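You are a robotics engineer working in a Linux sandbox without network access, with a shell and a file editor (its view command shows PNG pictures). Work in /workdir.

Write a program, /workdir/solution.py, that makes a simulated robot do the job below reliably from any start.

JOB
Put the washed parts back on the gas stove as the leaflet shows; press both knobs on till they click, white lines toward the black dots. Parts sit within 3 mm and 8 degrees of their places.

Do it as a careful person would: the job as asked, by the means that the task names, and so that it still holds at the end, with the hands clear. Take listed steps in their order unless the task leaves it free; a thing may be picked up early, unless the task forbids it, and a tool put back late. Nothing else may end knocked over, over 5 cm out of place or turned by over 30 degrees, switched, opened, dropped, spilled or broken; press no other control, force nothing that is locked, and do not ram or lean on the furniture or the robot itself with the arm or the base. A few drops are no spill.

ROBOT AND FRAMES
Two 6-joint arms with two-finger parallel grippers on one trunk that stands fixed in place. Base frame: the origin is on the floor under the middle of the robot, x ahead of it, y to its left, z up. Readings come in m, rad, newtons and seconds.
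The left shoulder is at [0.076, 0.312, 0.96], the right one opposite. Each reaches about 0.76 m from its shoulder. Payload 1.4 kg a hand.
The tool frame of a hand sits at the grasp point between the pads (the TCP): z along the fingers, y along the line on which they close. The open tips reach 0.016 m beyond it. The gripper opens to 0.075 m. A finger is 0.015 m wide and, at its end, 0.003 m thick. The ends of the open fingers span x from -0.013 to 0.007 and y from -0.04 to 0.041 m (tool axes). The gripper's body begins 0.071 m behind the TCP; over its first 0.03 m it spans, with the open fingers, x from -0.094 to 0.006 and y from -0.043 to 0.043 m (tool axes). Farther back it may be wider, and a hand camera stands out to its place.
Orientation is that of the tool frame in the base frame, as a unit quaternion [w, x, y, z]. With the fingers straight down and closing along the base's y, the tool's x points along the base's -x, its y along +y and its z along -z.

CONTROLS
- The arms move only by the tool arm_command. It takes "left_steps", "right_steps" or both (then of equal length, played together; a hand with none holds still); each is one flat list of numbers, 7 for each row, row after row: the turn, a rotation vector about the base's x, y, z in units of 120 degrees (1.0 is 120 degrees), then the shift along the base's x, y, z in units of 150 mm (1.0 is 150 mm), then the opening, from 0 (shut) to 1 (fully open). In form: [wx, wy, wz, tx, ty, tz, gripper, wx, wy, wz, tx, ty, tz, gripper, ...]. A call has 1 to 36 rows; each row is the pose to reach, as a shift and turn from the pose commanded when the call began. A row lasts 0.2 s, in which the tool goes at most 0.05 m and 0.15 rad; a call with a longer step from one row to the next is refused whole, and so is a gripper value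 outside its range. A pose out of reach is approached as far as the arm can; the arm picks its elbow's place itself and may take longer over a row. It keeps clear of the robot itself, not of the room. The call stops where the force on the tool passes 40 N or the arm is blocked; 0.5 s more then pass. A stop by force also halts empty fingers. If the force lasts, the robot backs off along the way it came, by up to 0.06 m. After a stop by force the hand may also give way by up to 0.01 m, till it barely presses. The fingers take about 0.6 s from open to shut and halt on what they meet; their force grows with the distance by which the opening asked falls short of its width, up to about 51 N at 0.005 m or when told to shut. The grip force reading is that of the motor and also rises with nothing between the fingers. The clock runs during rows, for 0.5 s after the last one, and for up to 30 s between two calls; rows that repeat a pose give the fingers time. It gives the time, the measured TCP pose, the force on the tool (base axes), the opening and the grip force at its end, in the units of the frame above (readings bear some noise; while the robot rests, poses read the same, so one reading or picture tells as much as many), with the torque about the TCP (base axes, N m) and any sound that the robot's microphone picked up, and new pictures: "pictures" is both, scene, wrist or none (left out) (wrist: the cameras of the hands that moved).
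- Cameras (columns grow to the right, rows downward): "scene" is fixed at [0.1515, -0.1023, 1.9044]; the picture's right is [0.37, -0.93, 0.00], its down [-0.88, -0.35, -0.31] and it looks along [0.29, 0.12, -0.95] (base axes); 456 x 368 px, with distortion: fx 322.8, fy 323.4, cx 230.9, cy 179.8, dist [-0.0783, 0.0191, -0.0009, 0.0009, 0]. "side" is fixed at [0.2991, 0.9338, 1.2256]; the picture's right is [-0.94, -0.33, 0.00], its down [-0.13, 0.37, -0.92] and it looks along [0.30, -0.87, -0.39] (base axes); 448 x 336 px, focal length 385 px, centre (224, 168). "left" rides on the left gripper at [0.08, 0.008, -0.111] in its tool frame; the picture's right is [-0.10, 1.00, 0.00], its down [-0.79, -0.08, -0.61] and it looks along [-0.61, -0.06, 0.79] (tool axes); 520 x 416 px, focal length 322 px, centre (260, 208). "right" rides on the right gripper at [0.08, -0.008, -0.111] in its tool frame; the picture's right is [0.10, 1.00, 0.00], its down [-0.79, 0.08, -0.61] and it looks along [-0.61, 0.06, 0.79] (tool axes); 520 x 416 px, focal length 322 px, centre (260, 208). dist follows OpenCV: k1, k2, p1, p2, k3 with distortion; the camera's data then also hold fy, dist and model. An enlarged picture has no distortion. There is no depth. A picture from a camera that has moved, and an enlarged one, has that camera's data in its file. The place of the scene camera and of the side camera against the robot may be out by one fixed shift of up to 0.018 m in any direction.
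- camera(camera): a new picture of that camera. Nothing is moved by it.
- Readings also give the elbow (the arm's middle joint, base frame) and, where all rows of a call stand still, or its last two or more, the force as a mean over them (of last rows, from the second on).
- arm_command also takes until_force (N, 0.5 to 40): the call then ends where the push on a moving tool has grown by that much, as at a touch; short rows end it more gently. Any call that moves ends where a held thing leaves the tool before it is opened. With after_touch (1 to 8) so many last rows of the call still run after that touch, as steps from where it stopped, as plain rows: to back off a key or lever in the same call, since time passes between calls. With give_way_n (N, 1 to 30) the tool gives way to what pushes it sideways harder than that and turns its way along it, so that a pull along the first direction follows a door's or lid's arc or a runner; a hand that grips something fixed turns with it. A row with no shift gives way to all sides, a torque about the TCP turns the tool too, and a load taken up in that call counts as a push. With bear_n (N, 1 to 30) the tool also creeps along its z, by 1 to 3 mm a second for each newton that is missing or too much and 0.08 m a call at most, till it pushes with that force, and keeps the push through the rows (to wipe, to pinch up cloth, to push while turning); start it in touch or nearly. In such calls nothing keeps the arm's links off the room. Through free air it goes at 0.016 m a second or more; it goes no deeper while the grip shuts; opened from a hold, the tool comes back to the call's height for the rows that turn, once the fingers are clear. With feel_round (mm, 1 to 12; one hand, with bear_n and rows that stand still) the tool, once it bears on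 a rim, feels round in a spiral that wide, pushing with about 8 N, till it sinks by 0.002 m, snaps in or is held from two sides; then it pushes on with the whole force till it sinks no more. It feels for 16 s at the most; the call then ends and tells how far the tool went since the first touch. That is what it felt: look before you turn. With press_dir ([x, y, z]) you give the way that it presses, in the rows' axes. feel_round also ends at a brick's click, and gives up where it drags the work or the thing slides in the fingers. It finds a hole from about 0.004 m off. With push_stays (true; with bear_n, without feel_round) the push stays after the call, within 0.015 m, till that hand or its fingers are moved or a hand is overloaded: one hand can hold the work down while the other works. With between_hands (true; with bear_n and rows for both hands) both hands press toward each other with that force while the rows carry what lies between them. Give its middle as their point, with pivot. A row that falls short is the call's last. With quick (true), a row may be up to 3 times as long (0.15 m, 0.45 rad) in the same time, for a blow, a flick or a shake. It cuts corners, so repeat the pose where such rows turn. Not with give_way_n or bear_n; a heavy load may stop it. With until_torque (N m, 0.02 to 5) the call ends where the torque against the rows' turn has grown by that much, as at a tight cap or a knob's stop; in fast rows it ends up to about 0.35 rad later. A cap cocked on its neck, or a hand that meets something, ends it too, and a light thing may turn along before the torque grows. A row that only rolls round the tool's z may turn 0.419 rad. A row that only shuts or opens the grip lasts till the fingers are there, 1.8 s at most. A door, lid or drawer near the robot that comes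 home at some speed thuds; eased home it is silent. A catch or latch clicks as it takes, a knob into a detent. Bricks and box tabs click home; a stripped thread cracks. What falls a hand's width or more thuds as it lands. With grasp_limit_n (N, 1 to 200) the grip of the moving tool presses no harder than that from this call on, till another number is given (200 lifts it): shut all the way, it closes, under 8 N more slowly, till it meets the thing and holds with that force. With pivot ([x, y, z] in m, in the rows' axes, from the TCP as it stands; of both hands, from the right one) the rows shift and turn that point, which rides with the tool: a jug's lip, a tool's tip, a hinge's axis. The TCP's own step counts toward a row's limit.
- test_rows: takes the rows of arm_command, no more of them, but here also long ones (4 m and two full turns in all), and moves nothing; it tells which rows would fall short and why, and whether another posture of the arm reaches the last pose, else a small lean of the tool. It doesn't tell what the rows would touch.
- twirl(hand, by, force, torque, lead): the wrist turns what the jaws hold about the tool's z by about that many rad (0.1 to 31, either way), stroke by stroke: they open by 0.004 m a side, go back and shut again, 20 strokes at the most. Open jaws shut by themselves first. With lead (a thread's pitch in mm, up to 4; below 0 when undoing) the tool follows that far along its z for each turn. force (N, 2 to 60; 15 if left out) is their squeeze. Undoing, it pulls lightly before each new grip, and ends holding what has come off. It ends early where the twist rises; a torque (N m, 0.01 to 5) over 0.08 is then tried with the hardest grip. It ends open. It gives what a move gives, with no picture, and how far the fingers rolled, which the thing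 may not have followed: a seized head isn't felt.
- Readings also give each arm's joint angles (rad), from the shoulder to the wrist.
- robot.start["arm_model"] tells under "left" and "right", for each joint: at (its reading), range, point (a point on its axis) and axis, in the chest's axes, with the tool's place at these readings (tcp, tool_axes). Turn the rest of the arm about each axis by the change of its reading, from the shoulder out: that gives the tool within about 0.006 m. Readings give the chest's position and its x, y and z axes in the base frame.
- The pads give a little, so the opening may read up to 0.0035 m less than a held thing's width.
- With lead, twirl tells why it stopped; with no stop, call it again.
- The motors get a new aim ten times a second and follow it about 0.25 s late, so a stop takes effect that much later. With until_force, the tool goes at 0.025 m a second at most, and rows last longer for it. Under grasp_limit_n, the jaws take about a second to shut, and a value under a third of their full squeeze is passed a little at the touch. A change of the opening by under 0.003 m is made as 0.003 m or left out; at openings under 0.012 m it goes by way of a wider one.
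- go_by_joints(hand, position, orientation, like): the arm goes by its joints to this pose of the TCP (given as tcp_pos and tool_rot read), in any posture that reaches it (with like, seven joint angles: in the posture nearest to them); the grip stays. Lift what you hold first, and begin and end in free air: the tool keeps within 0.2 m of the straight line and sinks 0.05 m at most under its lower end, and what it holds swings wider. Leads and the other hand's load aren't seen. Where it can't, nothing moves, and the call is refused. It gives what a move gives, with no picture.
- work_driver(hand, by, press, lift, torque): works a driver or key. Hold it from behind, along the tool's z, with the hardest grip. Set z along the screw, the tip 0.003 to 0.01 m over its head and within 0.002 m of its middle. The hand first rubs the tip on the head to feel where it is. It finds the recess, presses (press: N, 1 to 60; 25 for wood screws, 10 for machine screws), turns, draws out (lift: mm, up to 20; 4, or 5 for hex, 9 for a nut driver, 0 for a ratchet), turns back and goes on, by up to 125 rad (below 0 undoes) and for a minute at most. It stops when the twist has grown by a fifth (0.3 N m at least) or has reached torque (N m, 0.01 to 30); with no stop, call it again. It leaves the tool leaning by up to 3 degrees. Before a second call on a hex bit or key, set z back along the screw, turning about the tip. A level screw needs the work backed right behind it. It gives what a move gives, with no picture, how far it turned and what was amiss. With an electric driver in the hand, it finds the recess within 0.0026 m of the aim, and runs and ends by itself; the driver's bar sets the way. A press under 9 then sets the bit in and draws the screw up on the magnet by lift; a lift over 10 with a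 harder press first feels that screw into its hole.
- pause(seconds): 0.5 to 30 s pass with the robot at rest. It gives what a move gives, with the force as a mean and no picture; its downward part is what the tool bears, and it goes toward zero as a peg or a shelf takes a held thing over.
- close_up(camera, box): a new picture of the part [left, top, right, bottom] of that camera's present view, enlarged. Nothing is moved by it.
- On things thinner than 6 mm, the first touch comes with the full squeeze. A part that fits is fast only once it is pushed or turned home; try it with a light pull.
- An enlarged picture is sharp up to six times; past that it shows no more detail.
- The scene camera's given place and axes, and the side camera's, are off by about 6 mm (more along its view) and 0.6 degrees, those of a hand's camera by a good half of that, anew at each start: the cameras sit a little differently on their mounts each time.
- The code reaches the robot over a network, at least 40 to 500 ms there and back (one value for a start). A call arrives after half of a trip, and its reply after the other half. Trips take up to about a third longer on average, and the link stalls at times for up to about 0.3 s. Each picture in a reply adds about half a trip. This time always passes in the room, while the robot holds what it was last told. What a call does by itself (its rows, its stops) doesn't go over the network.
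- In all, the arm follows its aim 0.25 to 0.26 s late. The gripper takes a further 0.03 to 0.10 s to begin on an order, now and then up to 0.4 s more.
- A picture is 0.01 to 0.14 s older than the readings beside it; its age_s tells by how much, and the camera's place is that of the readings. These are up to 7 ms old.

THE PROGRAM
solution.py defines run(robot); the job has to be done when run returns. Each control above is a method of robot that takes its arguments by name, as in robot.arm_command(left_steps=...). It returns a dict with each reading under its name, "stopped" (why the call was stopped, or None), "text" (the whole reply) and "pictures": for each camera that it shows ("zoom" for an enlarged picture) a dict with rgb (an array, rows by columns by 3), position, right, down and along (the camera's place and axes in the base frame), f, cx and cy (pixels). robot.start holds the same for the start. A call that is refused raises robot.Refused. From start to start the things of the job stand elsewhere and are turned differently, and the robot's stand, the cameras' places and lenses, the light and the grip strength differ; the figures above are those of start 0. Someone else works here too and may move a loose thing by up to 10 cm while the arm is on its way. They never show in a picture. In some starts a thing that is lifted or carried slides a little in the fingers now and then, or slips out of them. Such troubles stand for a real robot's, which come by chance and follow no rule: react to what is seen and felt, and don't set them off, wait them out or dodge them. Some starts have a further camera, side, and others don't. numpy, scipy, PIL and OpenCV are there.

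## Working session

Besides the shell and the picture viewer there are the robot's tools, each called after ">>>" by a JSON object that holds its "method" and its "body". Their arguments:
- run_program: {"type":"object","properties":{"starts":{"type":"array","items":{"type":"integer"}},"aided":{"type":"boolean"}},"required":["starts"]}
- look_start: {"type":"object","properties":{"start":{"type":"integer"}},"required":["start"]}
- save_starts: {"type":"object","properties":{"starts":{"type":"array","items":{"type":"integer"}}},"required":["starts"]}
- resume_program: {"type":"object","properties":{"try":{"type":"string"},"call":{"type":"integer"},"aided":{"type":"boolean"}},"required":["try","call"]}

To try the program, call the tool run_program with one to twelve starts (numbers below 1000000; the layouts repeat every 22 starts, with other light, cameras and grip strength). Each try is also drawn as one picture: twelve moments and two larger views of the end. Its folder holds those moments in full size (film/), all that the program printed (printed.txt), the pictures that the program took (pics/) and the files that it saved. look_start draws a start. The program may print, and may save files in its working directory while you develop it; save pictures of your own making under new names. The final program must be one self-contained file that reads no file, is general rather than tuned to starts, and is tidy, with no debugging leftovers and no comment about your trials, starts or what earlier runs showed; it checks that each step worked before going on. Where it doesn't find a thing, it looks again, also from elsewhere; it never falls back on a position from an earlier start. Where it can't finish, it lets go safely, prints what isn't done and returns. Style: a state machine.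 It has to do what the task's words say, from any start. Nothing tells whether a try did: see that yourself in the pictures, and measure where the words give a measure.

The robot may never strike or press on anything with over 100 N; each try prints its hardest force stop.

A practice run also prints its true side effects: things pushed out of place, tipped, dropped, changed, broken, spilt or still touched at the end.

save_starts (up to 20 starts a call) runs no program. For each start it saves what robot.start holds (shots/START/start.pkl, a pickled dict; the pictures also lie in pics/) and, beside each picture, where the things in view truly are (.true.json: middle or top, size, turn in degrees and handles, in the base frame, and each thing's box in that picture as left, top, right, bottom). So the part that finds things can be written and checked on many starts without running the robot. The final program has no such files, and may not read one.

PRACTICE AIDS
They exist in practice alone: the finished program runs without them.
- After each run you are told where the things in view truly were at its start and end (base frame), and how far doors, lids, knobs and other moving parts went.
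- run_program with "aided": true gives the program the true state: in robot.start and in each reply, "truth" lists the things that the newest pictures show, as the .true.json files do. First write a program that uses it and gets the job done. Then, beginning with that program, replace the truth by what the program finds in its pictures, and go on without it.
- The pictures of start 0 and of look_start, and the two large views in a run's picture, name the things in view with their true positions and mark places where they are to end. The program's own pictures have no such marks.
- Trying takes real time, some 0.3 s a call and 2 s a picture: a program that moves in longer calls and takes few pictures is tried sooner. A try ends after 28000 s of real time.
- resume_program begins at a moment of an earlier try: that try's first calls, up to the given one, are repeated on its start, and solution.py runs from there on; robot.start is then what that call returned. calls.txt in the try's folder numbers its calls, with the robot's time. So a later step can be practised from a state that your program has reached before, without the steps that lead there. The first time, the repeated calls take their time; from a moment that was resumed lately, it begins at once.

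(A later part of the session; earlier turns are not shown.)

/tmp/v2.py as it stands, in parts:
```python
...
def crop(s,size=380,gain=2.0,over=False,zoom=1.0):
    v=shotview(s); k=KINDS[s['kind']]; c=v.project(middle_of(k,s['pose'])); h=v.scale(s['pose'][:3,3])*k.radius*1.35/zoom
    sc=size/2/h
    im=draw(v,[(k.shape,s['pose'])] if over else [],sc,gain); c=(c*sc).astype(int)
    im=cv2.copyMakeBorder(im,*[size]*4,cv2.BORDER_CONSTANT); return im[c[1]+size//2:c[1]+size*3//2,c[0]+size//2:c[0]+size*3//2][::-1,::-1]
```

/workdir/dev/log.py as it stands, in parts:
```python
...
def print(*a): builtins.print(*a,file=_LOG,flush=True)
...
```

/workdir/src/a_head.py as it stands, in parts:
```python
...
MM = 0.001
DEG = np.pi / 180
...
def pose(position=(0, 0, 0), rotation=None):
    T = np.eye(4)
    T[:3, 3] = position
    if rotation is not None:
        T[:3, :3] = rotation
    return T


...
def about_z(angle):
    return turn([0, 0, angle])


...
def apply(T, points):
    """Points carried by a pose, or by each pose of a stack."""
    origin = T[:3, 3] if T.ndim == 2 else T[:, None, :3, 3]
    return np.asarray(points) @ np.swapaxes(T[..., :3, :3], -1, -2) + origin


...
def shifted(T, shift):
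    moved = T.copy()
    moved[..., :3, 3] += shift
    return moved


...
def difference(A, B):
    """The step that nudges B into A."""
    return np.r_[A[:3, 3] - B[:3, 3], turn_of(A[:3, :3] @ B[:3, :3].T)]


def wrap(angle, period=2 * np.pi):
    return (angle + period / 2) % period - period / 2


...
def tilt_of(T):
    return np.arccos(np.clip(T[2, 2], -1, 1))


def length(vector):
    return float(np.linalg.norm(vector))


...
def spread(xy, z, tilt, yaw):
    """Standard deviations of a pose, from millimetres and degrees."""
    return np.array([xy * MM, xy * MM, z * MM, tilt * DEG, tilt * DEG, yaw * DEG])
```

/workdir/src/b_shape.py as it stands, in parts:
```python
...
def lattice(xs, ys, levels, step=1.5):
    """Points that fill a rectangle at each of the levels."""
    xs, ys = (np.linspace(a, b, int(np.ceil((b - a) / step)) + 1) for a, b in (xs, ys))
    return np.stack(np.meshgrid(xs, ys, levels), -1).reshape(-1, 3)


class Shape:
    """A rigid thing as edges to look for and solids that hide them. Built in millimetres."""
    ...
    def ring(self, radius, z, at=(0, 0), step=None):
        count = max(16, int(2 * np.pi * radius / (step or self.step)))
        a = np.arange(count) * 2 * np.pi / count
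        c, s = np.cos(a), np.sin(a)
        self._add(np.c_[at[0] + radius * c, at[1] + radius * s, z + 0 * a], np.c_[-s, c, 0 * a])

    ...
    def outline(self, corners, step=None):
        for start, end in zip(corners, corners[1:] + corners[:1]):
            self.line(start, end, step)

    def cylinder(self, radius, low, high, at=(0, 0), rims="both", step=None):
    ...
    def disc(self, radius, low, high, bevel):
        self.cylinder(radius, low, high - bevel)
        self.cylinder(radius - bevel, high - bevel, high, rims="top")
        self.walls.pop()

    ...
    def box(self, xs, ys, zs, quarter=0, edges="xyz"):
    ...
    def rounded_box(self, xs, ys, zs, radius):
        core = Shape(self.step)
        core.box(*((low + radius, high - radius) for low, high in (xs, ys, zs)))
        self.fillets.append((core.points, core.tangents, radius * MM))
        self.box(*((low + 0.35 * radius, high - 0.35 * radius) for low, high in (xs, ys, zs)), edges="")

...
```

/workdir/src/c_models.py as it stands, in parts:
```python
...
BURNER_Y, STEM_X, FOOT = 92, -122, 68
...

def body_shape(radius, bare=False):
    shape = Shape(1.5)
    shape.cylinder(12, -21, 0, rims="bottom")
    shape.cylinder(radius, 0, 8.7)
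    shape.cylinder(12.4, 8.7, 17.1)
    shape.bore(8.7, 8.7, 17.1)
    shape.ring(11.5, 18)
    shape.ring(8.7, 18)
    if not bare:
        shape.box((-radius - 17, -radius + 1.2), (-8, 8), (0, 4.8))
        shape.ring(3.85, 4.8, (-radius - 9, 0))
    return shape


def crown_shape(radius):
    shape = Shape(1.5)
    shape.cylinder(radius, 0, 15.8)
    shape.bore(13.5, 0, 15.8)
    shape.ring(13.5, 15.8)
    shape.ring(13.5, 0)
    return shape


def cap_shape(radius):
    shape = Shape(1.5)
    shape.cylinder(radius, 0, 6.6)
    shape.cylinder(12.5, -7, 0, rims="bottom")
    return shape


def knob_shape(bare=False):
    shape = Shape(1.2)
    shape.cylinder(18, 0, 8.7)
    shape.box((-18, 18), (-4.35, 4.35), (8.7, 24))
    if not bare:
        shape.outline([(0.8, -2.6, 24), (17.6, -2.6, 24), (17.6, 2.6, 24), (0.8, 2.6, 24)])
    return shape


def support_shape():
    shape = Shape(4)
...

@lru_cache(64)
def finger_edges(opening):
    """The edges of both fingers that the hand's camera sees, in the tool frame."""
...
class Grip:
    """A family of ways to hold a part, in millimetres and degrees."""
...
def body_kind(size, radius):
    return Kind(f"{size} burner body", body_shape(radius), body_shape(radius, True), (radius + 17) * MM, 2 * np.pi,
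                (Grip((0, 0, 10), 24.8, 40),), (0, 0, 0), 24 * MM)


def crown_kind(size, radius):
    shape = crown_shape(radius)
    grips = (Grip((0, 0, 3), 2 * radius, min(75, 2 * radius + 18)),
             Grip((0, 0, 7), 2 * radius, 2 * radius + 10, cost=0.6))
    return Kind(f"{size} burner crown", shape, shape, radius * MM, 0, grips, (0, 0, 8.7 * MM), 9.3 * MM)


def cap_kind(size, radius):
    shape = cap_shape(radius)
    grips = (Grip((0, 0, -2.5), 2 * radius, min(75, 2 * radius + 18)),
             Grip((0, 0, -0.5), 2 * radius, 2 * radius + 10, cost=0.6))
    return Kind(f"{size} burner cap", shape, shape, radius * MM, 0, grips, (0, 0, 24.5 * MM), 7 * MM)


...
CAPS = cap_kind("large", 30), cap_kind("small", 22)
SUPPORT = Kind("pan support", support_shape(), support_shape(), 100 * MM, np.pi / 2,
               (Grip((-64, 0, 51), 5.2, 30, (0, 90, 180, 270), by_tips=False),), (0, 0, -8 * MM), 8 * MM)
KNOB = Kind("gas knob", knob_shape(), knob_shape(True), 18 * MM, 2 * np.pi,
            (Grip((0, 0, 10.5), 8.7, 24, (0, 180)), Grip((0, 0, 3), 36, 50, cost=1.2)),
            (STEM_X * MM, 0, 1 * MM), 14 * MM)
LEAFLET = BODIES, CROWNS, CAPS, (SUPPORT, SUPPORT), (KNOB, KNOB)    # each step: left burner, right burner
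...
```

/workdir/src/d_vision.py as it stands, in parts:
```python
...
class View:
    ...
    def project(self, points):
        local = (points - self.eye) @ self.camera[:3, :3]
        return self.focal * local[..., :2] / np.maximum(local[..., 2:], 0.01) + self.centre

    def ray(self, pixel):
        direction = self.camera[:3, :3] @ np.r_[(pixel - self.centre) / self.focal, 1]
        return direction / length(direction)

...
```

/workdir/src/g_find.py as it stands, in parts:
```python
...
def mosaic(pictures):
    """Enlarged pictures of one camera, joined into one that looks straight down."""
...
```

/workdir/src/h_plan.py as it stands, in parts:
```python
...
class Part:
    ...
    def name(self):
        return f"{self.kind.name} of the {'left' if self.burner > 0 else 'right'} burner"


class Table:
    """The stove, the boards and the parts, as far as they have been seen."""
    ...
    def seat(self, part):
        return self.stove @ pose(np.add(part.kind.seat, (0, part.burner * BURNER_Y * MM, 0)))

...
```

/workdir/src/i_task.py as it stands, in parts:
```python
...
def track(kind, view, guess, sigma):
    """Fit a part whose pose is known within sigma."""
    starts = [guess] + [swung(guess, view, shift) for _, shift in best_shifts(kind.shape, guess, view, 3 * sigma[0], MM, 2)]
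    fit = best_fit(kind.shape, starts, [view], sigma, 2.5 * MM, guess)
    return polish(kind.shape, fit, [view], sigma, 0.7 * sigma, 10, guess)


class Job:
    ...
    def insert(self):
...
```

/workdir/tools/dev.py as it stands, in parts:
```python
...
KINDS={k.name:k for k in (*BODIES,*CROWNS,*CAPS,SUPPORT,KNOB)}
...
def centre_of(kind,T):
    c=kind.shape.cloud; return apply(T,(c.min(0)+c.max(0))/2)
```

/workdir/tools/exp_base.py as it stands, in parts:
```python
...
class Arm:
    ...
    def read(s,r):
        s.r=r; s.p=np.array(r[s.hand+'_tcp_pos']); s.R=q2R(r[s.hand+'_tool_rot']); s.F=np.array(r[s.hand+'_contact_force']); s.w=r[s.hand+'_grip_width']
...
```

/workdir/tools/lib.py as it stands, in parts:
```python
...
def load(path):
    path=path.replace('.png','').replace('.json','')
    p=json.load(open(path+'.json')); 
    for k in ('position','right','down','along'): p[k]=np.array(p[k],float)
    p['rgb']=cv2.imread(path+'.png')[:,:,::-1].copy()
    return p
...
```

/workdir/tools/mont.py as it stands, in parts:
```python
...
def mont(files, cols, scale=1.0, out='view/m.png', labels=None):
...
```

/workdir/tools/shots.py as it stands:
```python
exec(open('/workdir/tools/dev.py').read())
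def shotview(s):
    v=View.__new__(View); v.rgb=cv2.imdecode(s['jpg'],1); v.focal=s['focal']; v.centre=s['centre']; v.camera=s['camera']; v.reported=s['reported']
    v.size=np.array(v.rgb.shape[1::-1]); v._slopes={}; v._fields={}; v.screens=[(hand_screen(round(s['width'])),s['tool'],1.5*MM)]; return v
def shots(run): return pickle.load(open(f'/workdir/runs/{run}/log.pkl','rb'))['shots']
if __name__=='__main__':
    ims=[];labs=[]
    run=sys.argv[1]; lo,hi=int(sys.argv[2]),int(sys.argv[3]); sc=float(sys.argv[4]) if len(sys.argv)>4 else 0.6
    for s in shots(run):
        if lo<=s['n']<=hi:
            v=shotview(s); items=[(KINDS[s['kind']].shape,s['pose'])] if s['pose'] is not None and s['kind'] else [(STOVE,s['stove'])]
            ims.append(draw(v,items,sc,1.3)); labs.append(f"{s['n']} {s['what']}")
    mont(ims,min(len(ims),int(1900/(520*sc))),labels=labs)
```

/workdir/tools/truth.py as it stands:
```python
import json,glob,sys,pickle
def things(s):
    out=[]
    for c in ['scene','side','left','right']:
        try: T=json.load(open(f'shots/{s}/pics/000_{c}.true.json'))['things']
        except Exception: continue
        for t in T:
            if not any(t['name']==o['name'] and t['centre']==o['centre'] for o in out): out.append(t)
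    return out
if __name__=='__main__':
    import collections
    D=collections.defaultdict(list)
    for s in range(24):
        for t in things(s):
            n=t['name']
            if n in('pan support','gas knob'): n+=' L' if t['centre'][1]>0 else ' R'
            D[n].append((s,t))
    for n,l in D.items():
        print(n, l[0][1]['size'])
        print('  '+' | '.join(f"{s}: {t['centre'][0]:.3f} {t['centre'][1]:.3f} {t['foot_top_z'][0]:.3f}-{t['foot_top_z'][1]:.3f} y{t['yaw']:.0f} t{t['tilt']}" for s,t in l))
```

```bash
cd /workdir && python - <<'E'
import sys; sys.path.insert(0,'tools')
from truth import things
import collections
D=collections.defaultdict(list)
for s in range(40):
    for t in things(s): D[t['name']].append((s,t))
for n,l in D.items():
    flat=[t for s,t in l if t['tilt']<=1]
    print(n,len(l),collections.Counter(tuple(t['size']) for s,t in l).most_common(2),collections.Counter(tuple(t['foot_top_z']) for t in flat).most_common(3),'tilts',sorted(t['tilt'] for s,t in l if t['tilt']>3 and s<22))
print(l[0])
E
cat /tmp/v2.py | head -20; python /tmp/b1.py a; python /tmp/b1.py b
```

```text
large burner body 40 [((0.066, 0.083, 0.039), 40)] [((0.74, 0.779), 21), ((0.752, 0.791), 15)] tilts [46, 46]
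large burner crown 40 [((0.058, 0.058, 0.016), 40)] [((0.752, 0.768), 19), ((0.74, 0.756), 11)] tilts [17, 17, 18, 18, 19]
large burner cap 40 [((0.06, 0.06, 0.014), 40)] [((0.752, 0.766), 40)] tilts []
pan support 80 [((0.146, 0.146, 0.058), 80)] [((0.752, 0.81), 12)] tilts [4, 4, 4, 4, 4, 4, 4, 5, 5, 5, 5, 5, 5, 5, 5, 5, 5, 5, 5, 5, 5, 5, 5, 5, 5, 5, 5, 5, 5, 5, 5, 5, 5, 5, 5, 5, 5]
small burner body 40 [((0.05, 0.067, 0.039), 40)] [((0.752, 0.791), 40)] tilts []
small burner crown 40 [((0.042, 0.042, 0.016), 40)] [((0.74, 0.756), 22), ((0.752, 0.768), 7)] tilts [19, 19, 22, 26, 28, 30]
small burner cap 40 [((0.044, 0.044, 0.014), 40)] [((0.752, 0.766), 16), ((0.74, 0.754), 12)] tilts [12, 13, 14, 29, 34, 40]
gas knob 80 [((0.036, 0.036, 0.024), 80)] [((0.752, 0.776), 53), ((0.74, 0.764), 15)] tilts [22, 23, 29, 30, 33, 34]
stove parts board 36 [((0.21, 0.33, 0.02), 36)] [((0.74, 0.76), 36)] tilts []
burner parts board 27 [((0.21, 0.33, 0.02), 27)] [((0.74, 0.76), 27)] tilts []
gas stove 7 [((0.38, 0.278, 0.089), 7)] [((0.74, 0.829), 7)] tilts []
(3, {'name': 'gas stove', 'centre': [0.6, -0.1, 0.784], 'size': [0.38, 0.278, 0.089], 'yaw': -90.0, 'tilt': 0, 'foot_top_z': [0.74, 0.829], 'box': [212, 102, 358, 235]})
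__name__='x'; exec(open('/workdir/tools/shots.py').read())
def crop(s,size=380,gain=2.0,over=False,zoom=1.0):
    v=shotview(s); k=KINDS[s['kind']]; c=v.project(middle_of(k,s['pose'])); h=v.scale(s['pose'][:3,3])*k.radius*1.35/zoom
    sc=size/2/h
    im=draw(v,[(k.shape,s['pose'])] if over else [],sc,gain); c=(c*sc).astype(int)
    im=cv2.copyMakeBorder(im,*[size]*4,cv2.BORDER_CONSTANT); return im[c[1]+size//2:c[1]+size*3//2,c[0]+size//2:c[0]+size*3//2][::-1,::-1]
scores [0.72 0.72 0.75 0.77 0.83 0.79 0.63 0.72 0.64 0.72 0.65 0.76 0.78 0.68 0.63 0.65 0.75 0.79 0.69 0.67 0.78 0.76 0.7  0.74 0.76 0.69 0.77 0.77 0.74 0.81 0.81]
hb=8.59±0.01, bev=0.52±0.00, hx=17.43±0.01, hy=5.41±0.00, hm=14.55±0.02, gap=5.09±0.01, top=23.42±0.02, r=1.77±0.02, l0=0.82±0.02, l1=16.70±0.02, lw=2.35±0.01, lz=23.90±0.02
scores [0.73 0.73 0.77 0.77 0.79 0.66 0.83 0.85 0.89 0.86 0.68 0.73 0.81 0.83 0.83 0.76 0.6  0.79 0.84 0.79]
h=15.67±0.01, bev=0.45±0.01, b=13.10±0.01, bb=0.43±0.01
scores [0.77 0.8  0.87 0.89 0.81 0.8  0.85 0.88 0.81 0.75 0.84 0.84 0.88 0.93 0.9  0.76 0.81 0.86 0.92 0.87 0.77 0.81 0.93 0.73 0.69 0.85 0.87 0.89 0.93 0.87]
h=15.61±0.01, bev=0.49±0.00, b=13.13±0.01, bb=0.50±0.01
scores [0.82 0.57 0.81 0.8  0.71 0.82 0.59 0.63 0.68 0.69 0.61 0.65 0.55 0.83 0.86 0.83 0.82 0.68 0.67 0.73 0.74 0.68 0.7  0.65 0.69 0.65 0.69 0.54 0.62 0.64 0.52 0.8  0.73 0.8  0.75 0.68 0.86 0.59 0.74
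 0.79 0.68 0.86 0.68 0.81 0.75 0.71]
h=6.59±0.01, r=11.75±0.07, d=6.27±0.03
scores [0.78 0.7  0.66 0.69 0.75 0.82 0.86 0.82 0.69 0.77 0.79 0.84 0.8  0.93 0.9  0.85 0.82 0.82 0.57 0.84 0.83 0.79 0.83]
h=6.68±0.01, r=12.43±0.23, d=5.63±0.13
scores [0.69 0.62 0.65 0.73 0.59 0.67 0.71 0.64 0.71 0.64 0.65 0.67 0.72 0.73 0.74 0.63 0.51 0.52 0.66 0.47 0.65 0.65 0.65 0.64 0.63 0.5  0.64 0.68 0.72 0.58]
h=8.63±0.01, bev=0.51±0.01, sr=12.60±0.03, sd=20.86±0.03, cr=12.50±0.01, top=17.64±0.01, cb=0.94±0.01, b=8.63±0.02, tl=17.19±0.03, tw=7.90±0.02, th=4.50±0.01, hr=3.76±0.02, hx=9.18±0.04
scores [0.67 0.62 0.61 0.7  0.58 0.68 0.67 0.69 0.75 0.7  0.68 0.67 0.66 0.72 0.75 0.71 0.73 0.76 0.79 0.7  0.72 0.68 0.67 0.73 0.63]
h=8.58±0.02, bev=0.50±0.01, sr=12.00±0.05, sd=21.33±0.05, cr=12.50±0.01, top=17.55±0.02, cb=0.93±0.01, b=8.70±0.01, tl=17.01±0.03, tw=7.89±0.01, th=4.68±0.02, hr=3.93±0.02, hx=9.24±0.04
scores [0.73 0.66 0.61 0.59 0.49 0.71 0.67 0.63 0.69 0.65 0.52 0.56 0.52 0.59 0.49 0.63 0.62 0.62 0.66 0.6  0.63 0.61 0.61 0.59 0.56 0.65 0.6  0.6  0.7  0.63]
bw=3.69±0.01, z0=14.12±0.02, z1=22.00±1.83, r0=62.46±0.03, r1=71.44±0.02, pw=2.66±0.02, p0=34.35±0.06, pz=47.98±0.03, fr=4.67±0.01, fz=1.65±0.03
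```

```bash
cd /workdir && python - <<'E'
import re
s=open('src/c_models.py').read()
a=s.index('def body_shape'); b=s.index('@lru_cache(64)\ndef finger_edges')
new='''def body_shape(radius, bare=False):
    shape = Shape(1.5)
    shape.cylinder(12.3, -20.6, 0.4, rims="bottom")
    shape.disc(radius, 0.4, 9, 0.5)
    shape.cylinder(12.5, 9, 17.1)
    shape.bore(8.67, 9, 17.1)
    shape.ring(11.57, 18)
    shape.ring(8.67, 18)
    if not bare:
        shape.box((-radius - 17.1, -radius + 1.2), (-7.9, 7.9), (0.4, 5))
        shape.ring(3.85, 5, (-radius - 9.2, 0))
    return shape


def crown_shape(radius):
    shape = Shape(1.5)
    shape.disc(radius, 0.35, 16, 0.47)
    shape.bore(13.1, 0.35, 16)
    for bore, z in ((13.1, 0.35), (13.1, 15.53), (13.57, 16)):
        shape.ring(bore, z)
    return shape


def cap_shape(radius):
    shape = Shape(1.5)
    shape.cylinder(radius, 0.4, 7)
    shape.cylinder(12, -5.7, 0.4, rims="bottom")
    return shape


def knob_shape(bare=False):
    shape = Shape(1.2)
    shape.disc(18, 0.4, 9, 0.5)
    for ends in ((-17.43, -5.1), (5.1, 17.43)):
        shape.box(ends, (-5.41, 5.41), (9, 14.95))
    shape.rounded_box((-17.43, 17.43), (-5.41, 5.41), (14.95, 23.82), 1.77)
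    if not bare:
        shape.outline([(0.8, -2.35, 24.3), (16.7, -2.35, 24.3), (16.7, 2.35, 24.3), (0.8, 2.35, 24.3)])
    return shape


def support_shape():
    shape = Shape(4)
    for quarter in range(4):
        shape.box((FOOT - 3.7, FOOT + 3.7), (-FOOT - 3.7, FOOT + 3.7), (14.1, 22), quarter, "y")
        shape.box((62.45, 71.45), (-2.66, 2.66), (22, 58), quarter, "z")
        shape.box((34.35, 71.45), (-2.66, 2.66), (48, 58), quarter)
        shape.cylinder(4.67, 1.2, 14.1, about_z(quarter * np.pi / 2)[:2, :2] @ [FOOT, FOOT], "bottom", 2)
    return shape


'''
s=s[:a]+new+s[b:]
s=s.replace("Grip((0, 0, 10), 24.8, 40),","Grip((0, 0, 10.4), 25, 40),").replace("(0, 0, 8.7 * MM), 9.3 * MM","(0, 0, 9 * MM), 9 * MM").replace("(0, 0, 24.5 * MM), 7 * MM","(0, 0, 25 * MM), 6 * MM")
s=s.replace("Grip((-64, 0, 51), 5.2,","Grip((-64, 0, 51), 6.5,").replace("Grip((0, 0, 10.5), 8.7, 24,","Grip((0, 0, 10.9), 11.2, 26,").replace("(STEM_X * MM, 0, 1 * MM), 14 * MM","(STEM_X * MM, 0, 2 * MM), 13 * MM")
open('src/c_models.py','w').write(s)
E
cat > /tmp/p1.py <<'E'
__name__='x'; exec(open('/workdir/tools/shots.py').read())
import collections
for r in('014_start4','014_start10','014_start14'):
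    SS=shots(r); last={}
    for i,s in enumerate(SS):
        if s['what']=='placed': last[s['part']]=i
    for pi,i in last.items():
        s=SS[i]; k=KINDS[s['kind']]; tb=Table(s['stove'],[]); seat=tb.seat(tb.parts[pi]); v=shotview(s)
        f=track(k,v,s['pose'],spread(2,3,3,3)); d=difference(f.pose,seat); ray=f.pose[:3,3]-v.eye; ray/=length(ray)
        print(r[4:],k.name[:5],k.name.split()[-1],f'{f.score:.2f}',(d[:3]*1000).round(1),'depth %.1f'%(d[:3]@ray*1000),'elev %.0f'%(np.arcsin(-ray[2])/DEG),'tilt %.1f'%(tilt_of(f.pose)/DEG),'yaw %.1f'%(wrap(d[5],k.period or 1e-9)/DEG))
E
python /tmp/p1.py | sort -k3,3 -k2,2
python - <<'E'
import pickle
C=pickle.load(open('/workdir/runs/014_start4/calls.pkl','rb'))
for c in C:
    if c and 'snap' in c['reply']['text']: print({k:v for k,v in c['reply'].items() if k!='text'}); print(c['reply']['text']); break
E
```

```text
start10 large body 0.43 [ 0.8  0.  -0.3] depth 0.7 elev 22 tilt 0.2 yaw -0.0
start14 large body 0.53 [ 1.3 -0.7 -0.3] depth 1.4 elev 26 tilt 0.3 yaw -0.9
start4 large body 0.57 [ 1.6  1.1 -0.4] depth 1.9 elev 26 tilt 0.2 yaw 1.1
start10 small body 0.73 [ 1.4  0.8 -0.3] depth 1.4 elev 34 tilt 0.3 yaw 0.0
start14 small body 0.64 [ 1.8  0.  -0.4] depth 1.7 elev 27 tilt 0.3 yaw -0.5
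start4 small body 0.68 [ 1.7 -0.5 -0.4] depth 1.7 elev 33 tilt 0.3 yaw -2.1
start10 large cap 0.51 [ 3.8 -3.1 -0.5] depth 4.9 elev 14 tilt 1.6 yaw 0.0
start14 large cap 0.76 [ 2.7 -2.  -1.5] depth 3.6 elev 23 tilt 0.7 yaw -0.0
start4 large cap 0.70 [ 3.9  1.9 -0.8] depth 4.4 elev 18 tilt 1.0 yaw 0.0
start10 small cap 0.95 [ 3.2  0.4 -2. ] depth 3.8 elev 31 tilt 0.2 yaw 0.0
start14 small cap 0.91 [ 2.8  1.2 -2.1] depth 3.6 elev 29 tilt 0.5 yaw -0.0
start4 small cap 0.95 [ 0.9 -0.4 -1.9] depth 1.7 elev 34 tilt 0.0 yaw 0.0
start10 large crown 0.84 [ 1.8  0.3 -0.6] depth 1.8 elev 24 tilt 0.1 yaw -0.0
start14 large crown 0.77 [-0.1 -0.4 -0.1] depth -0.3 elev 16 tilt 0.0 yaw -0.0
start4 large crown 0.84 [ 1.   1.  -0.5] depth 1.4 elev 22 tilt 0.1 yaw 0.0
start10 small crown 0.89 [ 0.2  0.8 -0.6] depth 0.7 elev 35 tilt 0.2 yaw 0.0
start14 small crown 0.89 [ 0.5  0.  -0.5] depth 0.7 elev 32 tilt 0.1 yaw 0.0
start4 small crown 0.88 [ 0.1  0.1 -0.4] depth 0.4 elev 33 tilt 0.2 yaw -0.0
start10 gas k knob 0.67 [ 0.1  0.1 -0.1] depth -0.1 elev 28 tilt 0.2 yaw 2.9
start10 gas k knob 0.76 [ 1.1 -0.1 -1.1] depth 1.5 elev 42 tilt 0.3 yaw 2.3
start14 gas k knob 0.77 [ 1.3 -0.2 -0.5] depth 1.4 elev 21 tilt 0.5 yaw -4.0
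start14 gas k knob 0.81 [-0.   0.8 -0.9] depth 1.2 elev 47 tilt 0.5 yaw -0.5
start4 gas k knob 0.75 [-0.1  0.3  0. ] depth -0.3 elev 30 tilt 0.5 yaw 2.2
start4 gas k knob 0.78 [ 0.9 -0.2 -0.3] depth 0.9 elev 38 tilt 0.2 yaw -0.1
start10 pan s support 0.52 [ 1.5 -0.4  0.1] depth 1.4 elev 20 tilt 0.1 yaw -0.2
start10 pan s support 0.61 [ 1.4 -0.4  0.1] depth 1.1 elev 31 tilt 0.2 yaw 0.0
start14 pan s support 0.57 [ 0.2  0.7 -0.3] depth 0.3 elev 33 tilt 0.2 yaw -0.2
start14 pan s support 0.66 [ 1.4 -0.3  0.3] depth 1.2 elev 23 tilt 0.2 yaw -0.2
start4 pan s support 0.60 [-0.4  0.   0.4] depth -0.5 elev 16 tilt 0.0 yaw -0.5
start4 pan s support 0.65 [ 1.7  0.3 -0. ] depth 1.5 elev 30 tilt 0.3 yaw -0.2
{'stopped': None, 't': 582.3, 'left_tcp_pos': [0.4992, -0.0011, 0.8277], 'left_tool_rot': [0.216, 0.611, 0.728, -0.221], 'left_contact_force': [0.7, 2.3, 13.6], 'left_moment': [0.35, -0.09, -0.02], 'left_grip_width': 0.035, 'left_gripper_force': 58.3, 'left_joint angles': [0.497, 0.911, 0.0, 1.161, 0.693, 1.052, -0.799], 'left_elbow': [0.2608, 0.191, 1.1219], 'right_tcp_pos': [0.0952, -0.5131, 0.9853], 'right_tool_rot': [-0.003, 0.584, 0.812, -0.011], 'right_contact_force': [-0.8, 1.1, 0.3], 'right_moment': [-0.03, 0.05, 0.01], 'right_grip_width': 0.075, 'right_gripper_force': 0.0, 'right_joint angles': [-1.367, -0.058, 0.0, 1.859, 1.33, 1.592, -0.12], 'right_elbow': [0.0609, -0.3051, 1.2239], "left joints allow a turn about the tool's z of": [1.222, -2.967], 'chest position': [-0.0002, 0.0002, 0.9601], 'chest axes': [[1.0, 0.0, 0.0003], [0.0, 1.0, -0.0001], [-0.0003, 0.0001, 1.0]], 'heard': 'snap'}
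t: 582.3
left_tcp_pos: [0.4992, -0.0011, 0.8277]
left_tool_rot: [0.216, 0.611, 0.728, -0.221]
left_contact_force: [0.7, 2.3, 13.6]
left_moment: [0.35, -0.09, -0.02]
left_grip_width: 0.035
left_gripper_force: 58.3
left_joint angles: [0.497, 0.911, 0.0, 1.161, 0.693, 1.052, -0.799]
left_elbow: [0.2608, 0.191, 1.1219]
right_tcp_pos: [0.0952, -0.5131, 0.9853]
right_tool_rot: [-0.003, 0.584, 0.812, -0.011]
right_contact_force: [-0.8, 1.1, 0.3]
right_moment: [-0.03, 0.05, 0.01]
right_grip_width: 0.075
right_gripper_force: 0.0
right_joint angles: [-1.367, -0.058, 0.0, 1.859, 1.33, 1.592, -0.12]
right_elbow: [0.0609, -0.3051, 1.2239]
left joints allow a turn about the tool's z of: [1.222, -2.967]
chest position: [-0.0002, 0.0002, 0.9601]
chest axes: [[1.0, 0.0, 0.0003], [0.0, 1.0, -0.0001], [-0.0003, 0.0001, 1.0]]
heard: snap
```

```bash
cd /workdir && grep -h -A6 "== .* cap" runs/014_start{4,10,14}/log.txt | grep carry; grep -h -A9 "== .* cap" runs/014_start{4,10,14}/log.txt | grep carry | head -8; rm -f view/m.png; cat > /tmp/p2.py <<'E'
exec(open('/tmp/v2.py').read())
ims=[]
for r in('014_start4','014_start10'):
    for s in shots(r):
        if s['kind'] and 'cap' in s['kind'] and s['what']=='placed': ims+= [crop(s,470,2.2,False,1.15),crop(s,470,2.2,True,1.15)]
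mont(ims[:8],4)
E
python /tmp/p2.py
```

```text
#191 carry g1 lean46 w57.5 F[5 7 -4]
#219 carry g0 lean50 w58.1 F[9 3 -2]
#243 carry g1 lean35 w42.0 F[1 0 -6]
#181 carry g0 lean50 w58.5 F[0 0 -4]
#207 carry g1 lean35 w42.1 F[-1 -1 -2]
#231 carry g0 lean35 w42.1 F[-3 -0 -2]
#195 carry g0 lean45 w58.1 F[1 0 -4]
#219 carry g0 lean45 w58.1 F[11 -4 -2]
```

View /workdir/view/m.png

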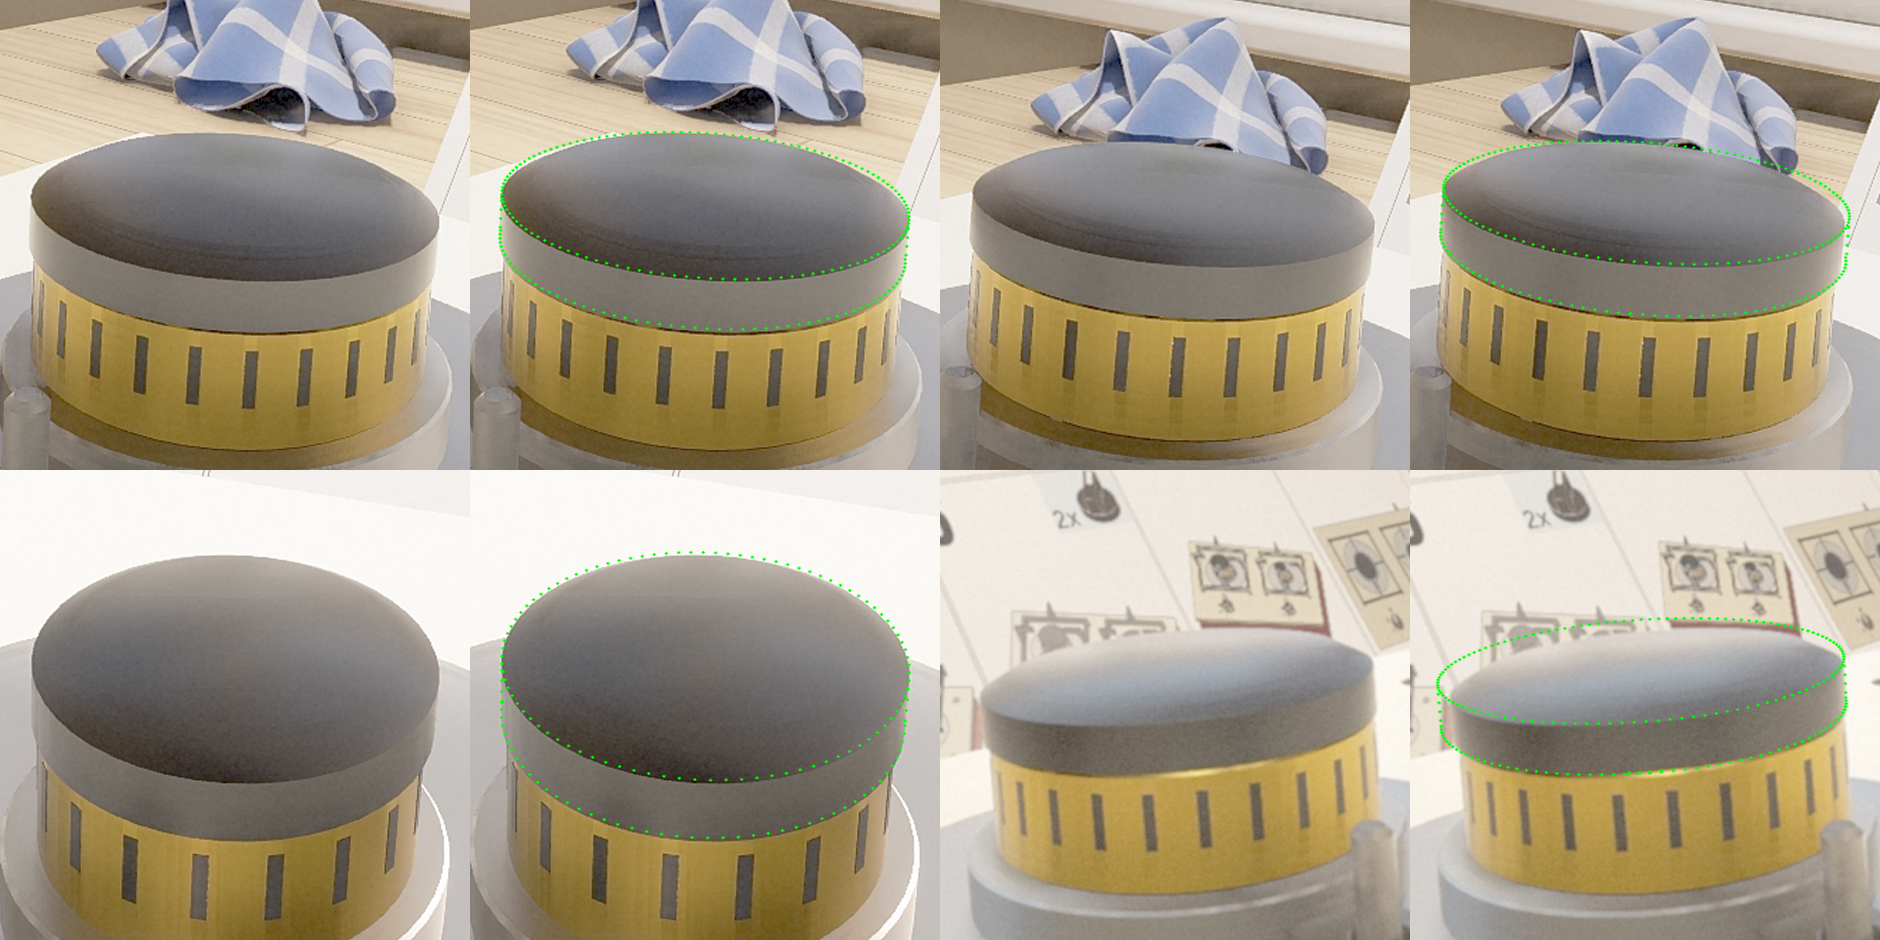

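```bash
cd /workdir && python - <<'E'
s=open('src/c_models.py').read()
s=s.replace('''    shape.cylinder(radius, 0.4, 7)
    shape.cylinder(12, -5.7, 0.4, rims="bottom")''','''    shape.cylinder(radius - 0.45, 0, 6.5)
    shape.cylinder(11.9, -5.8, 0, rims="bottom")''')
open('src/c_models.py','w').write(s)
E
python /tmp/p1.py | grep cap
cat > /tmp/c1.py <<'E'
__name__='x'; exec(open('/workdir/tools/shots.py').read())
import collections
def tint(view,k,T):
    R={'body':k.radius-0.017}.get(k.name.split()[-1],k.radius); a=np.arange(24)*np.pi/12
    P=np.c_[0.8*R*np.cos(a),0.8*R*np.sin(a),0*a+(0.008 if 'crown' in k.name else 0.004)]
    px=view.project(apply(T,P)).astype(np.float32); c=np.median(cv2.remap(np.float32(view.rgb),px[None],None,cv2.INTER_LINEAR)[0],0)+25
    return np.log(c[0]/c[2]),np.log(c.mean())
D=collections.defaultdict(list)
for r in('014_start0','014_start4','014_start10','014_start14'):
    for s in shots(r):
        if s['what'] in('look',) and 'support' not in s['kind'] and not(r=='014_start0' and s['n']>209): D['wrist '+s['kind'].split()[-1]].append(tint(shotview(s),KINDS[s['kind']],s['pose']))
P=pickle.load(open('/tmp/poses1.pkl','rb')); MO={}
for st in (1,2,4,5,7,9,10,11,12,13,14,21):
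    L=pickle.load(open(f'runs/011_start{st}/log.pkl','rb')); v=mosaic(L['tiles']); S=L['stove']; off=L['off'].copy(); off[2]=S[2,3]-0.81
    w=np.median(cv2.remap(v.rgb,v.project(apply(S,lattice((-150,-100),(-30,30),(0,),10)*MM)).astype(np.float32)[None],None,1)[0],0)+25
    D['plate'].append((np.log(w[0]/w[2]),np.log(w.mean())))
    for t in L['truth']:
        if t['name'] in KINDS and 'support' not in t['name'] and t['tilt']<5:
            k=KINDS[t['name']]; T=pose(rotation=about_z((t['yaw']+90)*DEG)); T=shifted(T,np.array(t['centre'])+off-centre_of(k,T)); D['scene '+t['name'].split()[-1]].append(tint(v,k,T))
    for nm,p in(('board',(-0.04,-0.335,-0.057)),('table',(0.16,0,-0.07))):
        D[nm].append(tint(v,CAPS[0],S@pose(p)))
for k,l in D.items(): print(k,len(l),'chroma',np.percentile(np.array(l)[:,0],[0,10,50,90,100]).round(2),'logI',np.percentile(np.array(l)[:,1],[0,50,100]).round(2))
E
python /tmp/c1.py
```

```text
start4 large cap 0.71 [1.8 0.5 0.4] depth 1.6 elev 17 tilt 1.0 yaw -0.0
start4 small cap 0.95 [-2.1 -1.1  0.6] depth -2.3 elev 34 tilt 0.0 yaw -0.0
start10 large cap 0.53 [ 1.6 -1.7  0.5] depth 2.1 elev 13 tilt 1.6 yaw -0.0
start10 small cap 0.95 [ 0.2 -0.3  0.3] depth 0.0 elev 31 tilt 0.3 yaw 0.0
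start14 large cap 0.76 [ 0.5 -1.  -0.1] depth 0.8 elev 23 tilt 0.7 yaw 0.0
start14 small cap 0.91 [-0.4  0.5  0.1] depth -0.3 elev 29 tilt 0.5 yaw -0.0
wrist body 11 chroma [-0.05 -0.02  0.06  0.13  0.33] logI [4.65 4.99 5.32]
wrist crown 10 chroma [0.88 0.98 1.09 1.15 1.29] logI [4.08 4.5  4.99]
wrist cap 18 chroma [-0.13 -0.05  0.03  0.14  0.15] logI [4.02 4.28 4.52]
wrist knob 13 chroma [0.18 0.18 0.22 0.33 0.36] logI [3.46 3.8  4.39]
plate 12 chroma [-0.06  0.04  0.12  0.17  0.17] logI [5.52 5.57 5.74]
scene body 22 chroma [-0.07 -0.02  0.08  0.12  0.17] logI [5.   5.39 5.71]
scene crown 15 chroma [0.12 0.48 1.02 1.13 1.2 ] logI [4.52 4.85 5.75]
scene cap 18 chroma [-0.06 -0.02  0.07  0.11  0.13] logI [4.05 4.3  4.42]
scene knob 20 chroma [0.02 0.08 0.2  0.3  0.34] logI [4.   4.32 5.51]
board 12 chroma [0.32 0.35 0.44 0.5  0.52] logI [4.76 4.9  5.05]
table 12 chroma [0.12 0.24 0.34 0.42 0.45] logI [5.29 5.44 5.57]
```

```bash
cd /workdir && python /tmp/t8.py 1 2 5 7 9 11 12 13 21 | cut -c1-330
```

```text
1 0.0 lbod Lg0 l40 c0.4 | sbod Rg0 l45 c0.7 | lcro Lg0 l50 c1.2 | scro Lg1 l25 c4.2 Rg1 l40 | lcap Lg1 l40 c2.6 | scap Rg0 l40 c0.4 | psup Lg0 l40 c0.4 | psup Rg0 l30 c0.2 | gkno Lg0 l25 c0.4 | gkno Rg1 l35 c1.5 6
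2 -0.15 lbod Lg0 l50 c1.3 | sbod Rg0 l40 c0.5 | lcro Rg1 l40 c1.2 | scro Lg1 l45 c4.8 Rg1 l30 | lcap Rg0 l40 c1.2 | scap Rg1 l30 c2.5 | psup Lg0 l55 c1.0 | psup NONE | gkno Lg1 l40 c3.3 | gkno Rg1 l45 c5.9 Rg0 l20 6
5 -0.1 lbod Lg0 l45 c0.8 | sbod Rg0 l35 c0.4 | lcro Rg1 l45 c1.8 | scro Rg1 l50 c1.8 | lcap Rg0 l50 c0.8 | scap Rg0 l35 c0.3 | psup Lg0 l45 c0.6 | psup Rg0 l55 c1.1 | gkno Lg1 l30 c1.6 | gkno NONE 5
7 -0.05 lbod Lg0 l50 c2.3 | sbod Rg0 l40 c0.5 | lcro Lg1 l50 c2.5 | scro Lg1 l30 c4.3 Rg1 l35 | lcap Lg0 l45 c0.8 | scap Rg0 l35 c0.6 | psup Lg0 l45 c0.7 | psup Rg0 l40 c0.5 | gkno Lg0 l40 c3.4 Rg0 l35 | gkno Rg0 l20 c0.1 3
9 -0.1 lbod Lg0 l50 c0.8 | sbod Rg0 l40 c0.5 | lcro Rg1 l45 c1.3 | scro Lg1 l40 c4.4 Rg1 l35 | lcap Rg1 l45 c1.5 | scap Rg0 l35 c0.3 | psup Lg0 l40 c0.5 | psup Rg0 l60 c1.3 | gkno Lg0 l45 c4.0 Rg0 l30 | gkno Rg1 l15 c2.5 4
11 -0.1 lbod Lg0 l50 c1.0 | sbod Rg0 l40 c0.5 | lcro Rg1 l45 c1.3 | scro Rg1 l55 c1.7 | lcap Rg0 l50 c1.3 | scap Rg1 l35 c3.9 | psup Lg0 l55 c1.1 | psup Rg0 l30 c0.2 | gkno Lg0 l30 c1.1 | gkno Lg0 l55 c4.4 Rg0 l5 5
12 -0.1 lbod Lg0 l40 c3.7 Rg0 l45 | sbod Rg0 l40 c0.5 | lcro Rg1 l45 c1.3 | scro Rg1 l35 c0.9 | lcap Rg0 l45 c0.8 | scap Rg0 l35 c0.3 | psup Lg0 l40 c0.5 | psup Rg0 l45 c0.7 | gkno Lg0 l30 c0.8 | gkno Rg0 l25 c0.4 4
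13 0.0 lbod Lg0 l30 c3.2 Lg0 l40 | sbod Rg0 l45 c0.9 | lcro Lg1 l40 c1.0 | scro Lg0 l55 c1.6 | lcap Lg1 l40 c1.4 | scap Rg0 l40 c0.7 | psup Lg0 l65 c2.2 | psup Rg0 l60 c1.6 | gkno Lg0 l20 c0.0 | gkno Rg1 l20 c3.4 4
21 -0.15 lbod Lg0 l50 c1.6 | sbod Rg0 l30 c0.2 | lcro Rg0 l40 c0.9 | scro Lg1 l45 c4.6 Rg1 l30 | lcap Rg0 l45 c0.9 | scap Rg0 l35 c0.8 | psup Lg0 l50 c0.9 | psup Rg0 l45 c0.8 | gkno Lg0 l40 c0.4 | gkno Rg0 l20 c2.8 Rg0 l5 5
```

```bash
cd /workdir && python - <<'E'
import sys; sys.path.insert(0,'tools')
from truth import things
import numpy as np
def sh(n): return n[0]+n.split()[-1][:3]
for s in range(22):
    T=[t for t in things(s) if 'board' not in t['name'] and 'stove' not in t['name']]
    print(s,' '.join(f"{sh(t['name'])}({t['centre'][0]:.2f},{t['centre'][1]:.2f}{',t%d'%t['tilt'] if t['tilt']>6 else ''}{',y%d'%(t['yaw']%90) if 'supp' in t['name'] else ''})" for t in sorted(T,key=lambda t:-t['centre'][1]) if t['tilt']>6 or 'supp' in t['name'] or t['centre'][0]>0.62 or abs(t['centre'][1])>0.58))
E
```

```text
0 psup(0.73,0.36,y48) psup(0.72,-0.42,y18)
1 psup(0.69,0.37,y12) psup(0.66,-0.34,y0) gkno(0.52,-0.45,t34) scap(0.45,-0.46,t12)
2 scro(0.41,0.30,t28) psup(0.71,0.26,y30) lcro(0.40,-0.49,t17) psup(0.73,-0.51,y29) scap(0.41,-0.57,t40) gkno(0.51,-0.60,t30)
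3 psup(0.70,0.26,y19) psup(0.66,-0.43,y0)
4 psup(0.71,0.27,y44) lcro(0.41,-0.33,t17) scap(0.65,-0.36) psup(0.68,-0.50,y4)
5 psup(0.71,0.26,y66) gkno(0.70,-0.33,t33) lcro(0.40,-0.34,t18) psup(0.74,-0.47,y4) scap(0.40,-0.55,t13)
6 psup(0.69,0.31,y85) psup(0.70,-0.38,y11) gkno(0.43,-0.46,t23)
7 scro(0.41,0.38,t26) psup(0.73,0.33,y6) lcro(0.40,-0.31,t18) psup(0.70,-0.46,y73)
8 psup(0.71,0.31,y20) psup(0.75,-0.43,y69)
9 scro(0.42,0.34,t22) psup(0.69,0.22,y88) psup(0.73,-0.48,y50) lcro(0.53,-0.59)
10 psup(0.74,0.25,y62) scap(0.63,-0.35) psup(0.68,-0.51,y2) gkno(0.42,-0.55,t29)
11 psup(0.73,0.30,y56) psup(0.66,-0.43,y0) scap(0.40,-0.45,t34)
12 lbod(0.46,0.37,t46) psup(0.62,0.32,y7) psup(0.70,-0.50,y1) scap(0.45,-0.55,t29)
13 scro(0.43,0.44,t30) psup(0.72,0.35,y49) psup(0.74,-0.38,y49)
14 lbod(0.43,0.43,t46) psup(0.66,0.28,y0) psup(0.75,-0.43,y68) scap(0.40,-0.45,t14)
15 scro(0.43,0.35,t19) psup(0.73,0.28,y43) gkno(0.40,-0.49,t22) psup(0.70,-0.53,y39)
16 psup(0.72,0.37,y57) psup(0.71,-0.41,y10)
17 psup(0.66,0.30,y4) lcro(0.41,-0.37,t19) psup(0.70,-0.42,y17)
18 psup(0.72,0.29,y60) psup(0.69,-0.47,y63)
19 psup(0.69,0.15,y0) psup(0.68,-0.51,y75) lcro(0.44,-0.62) scap(0.53,-0.64)
20 psup(0.70,0.26,y20) psup(0.69,-0.47,y25) gkno(0.51,-0.58)
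21 scro(0.63,0.33,t19) psup(0.67,0.21,y4) psup(0.70,-0.52,y61) gkno(0.47,-0.61)
```

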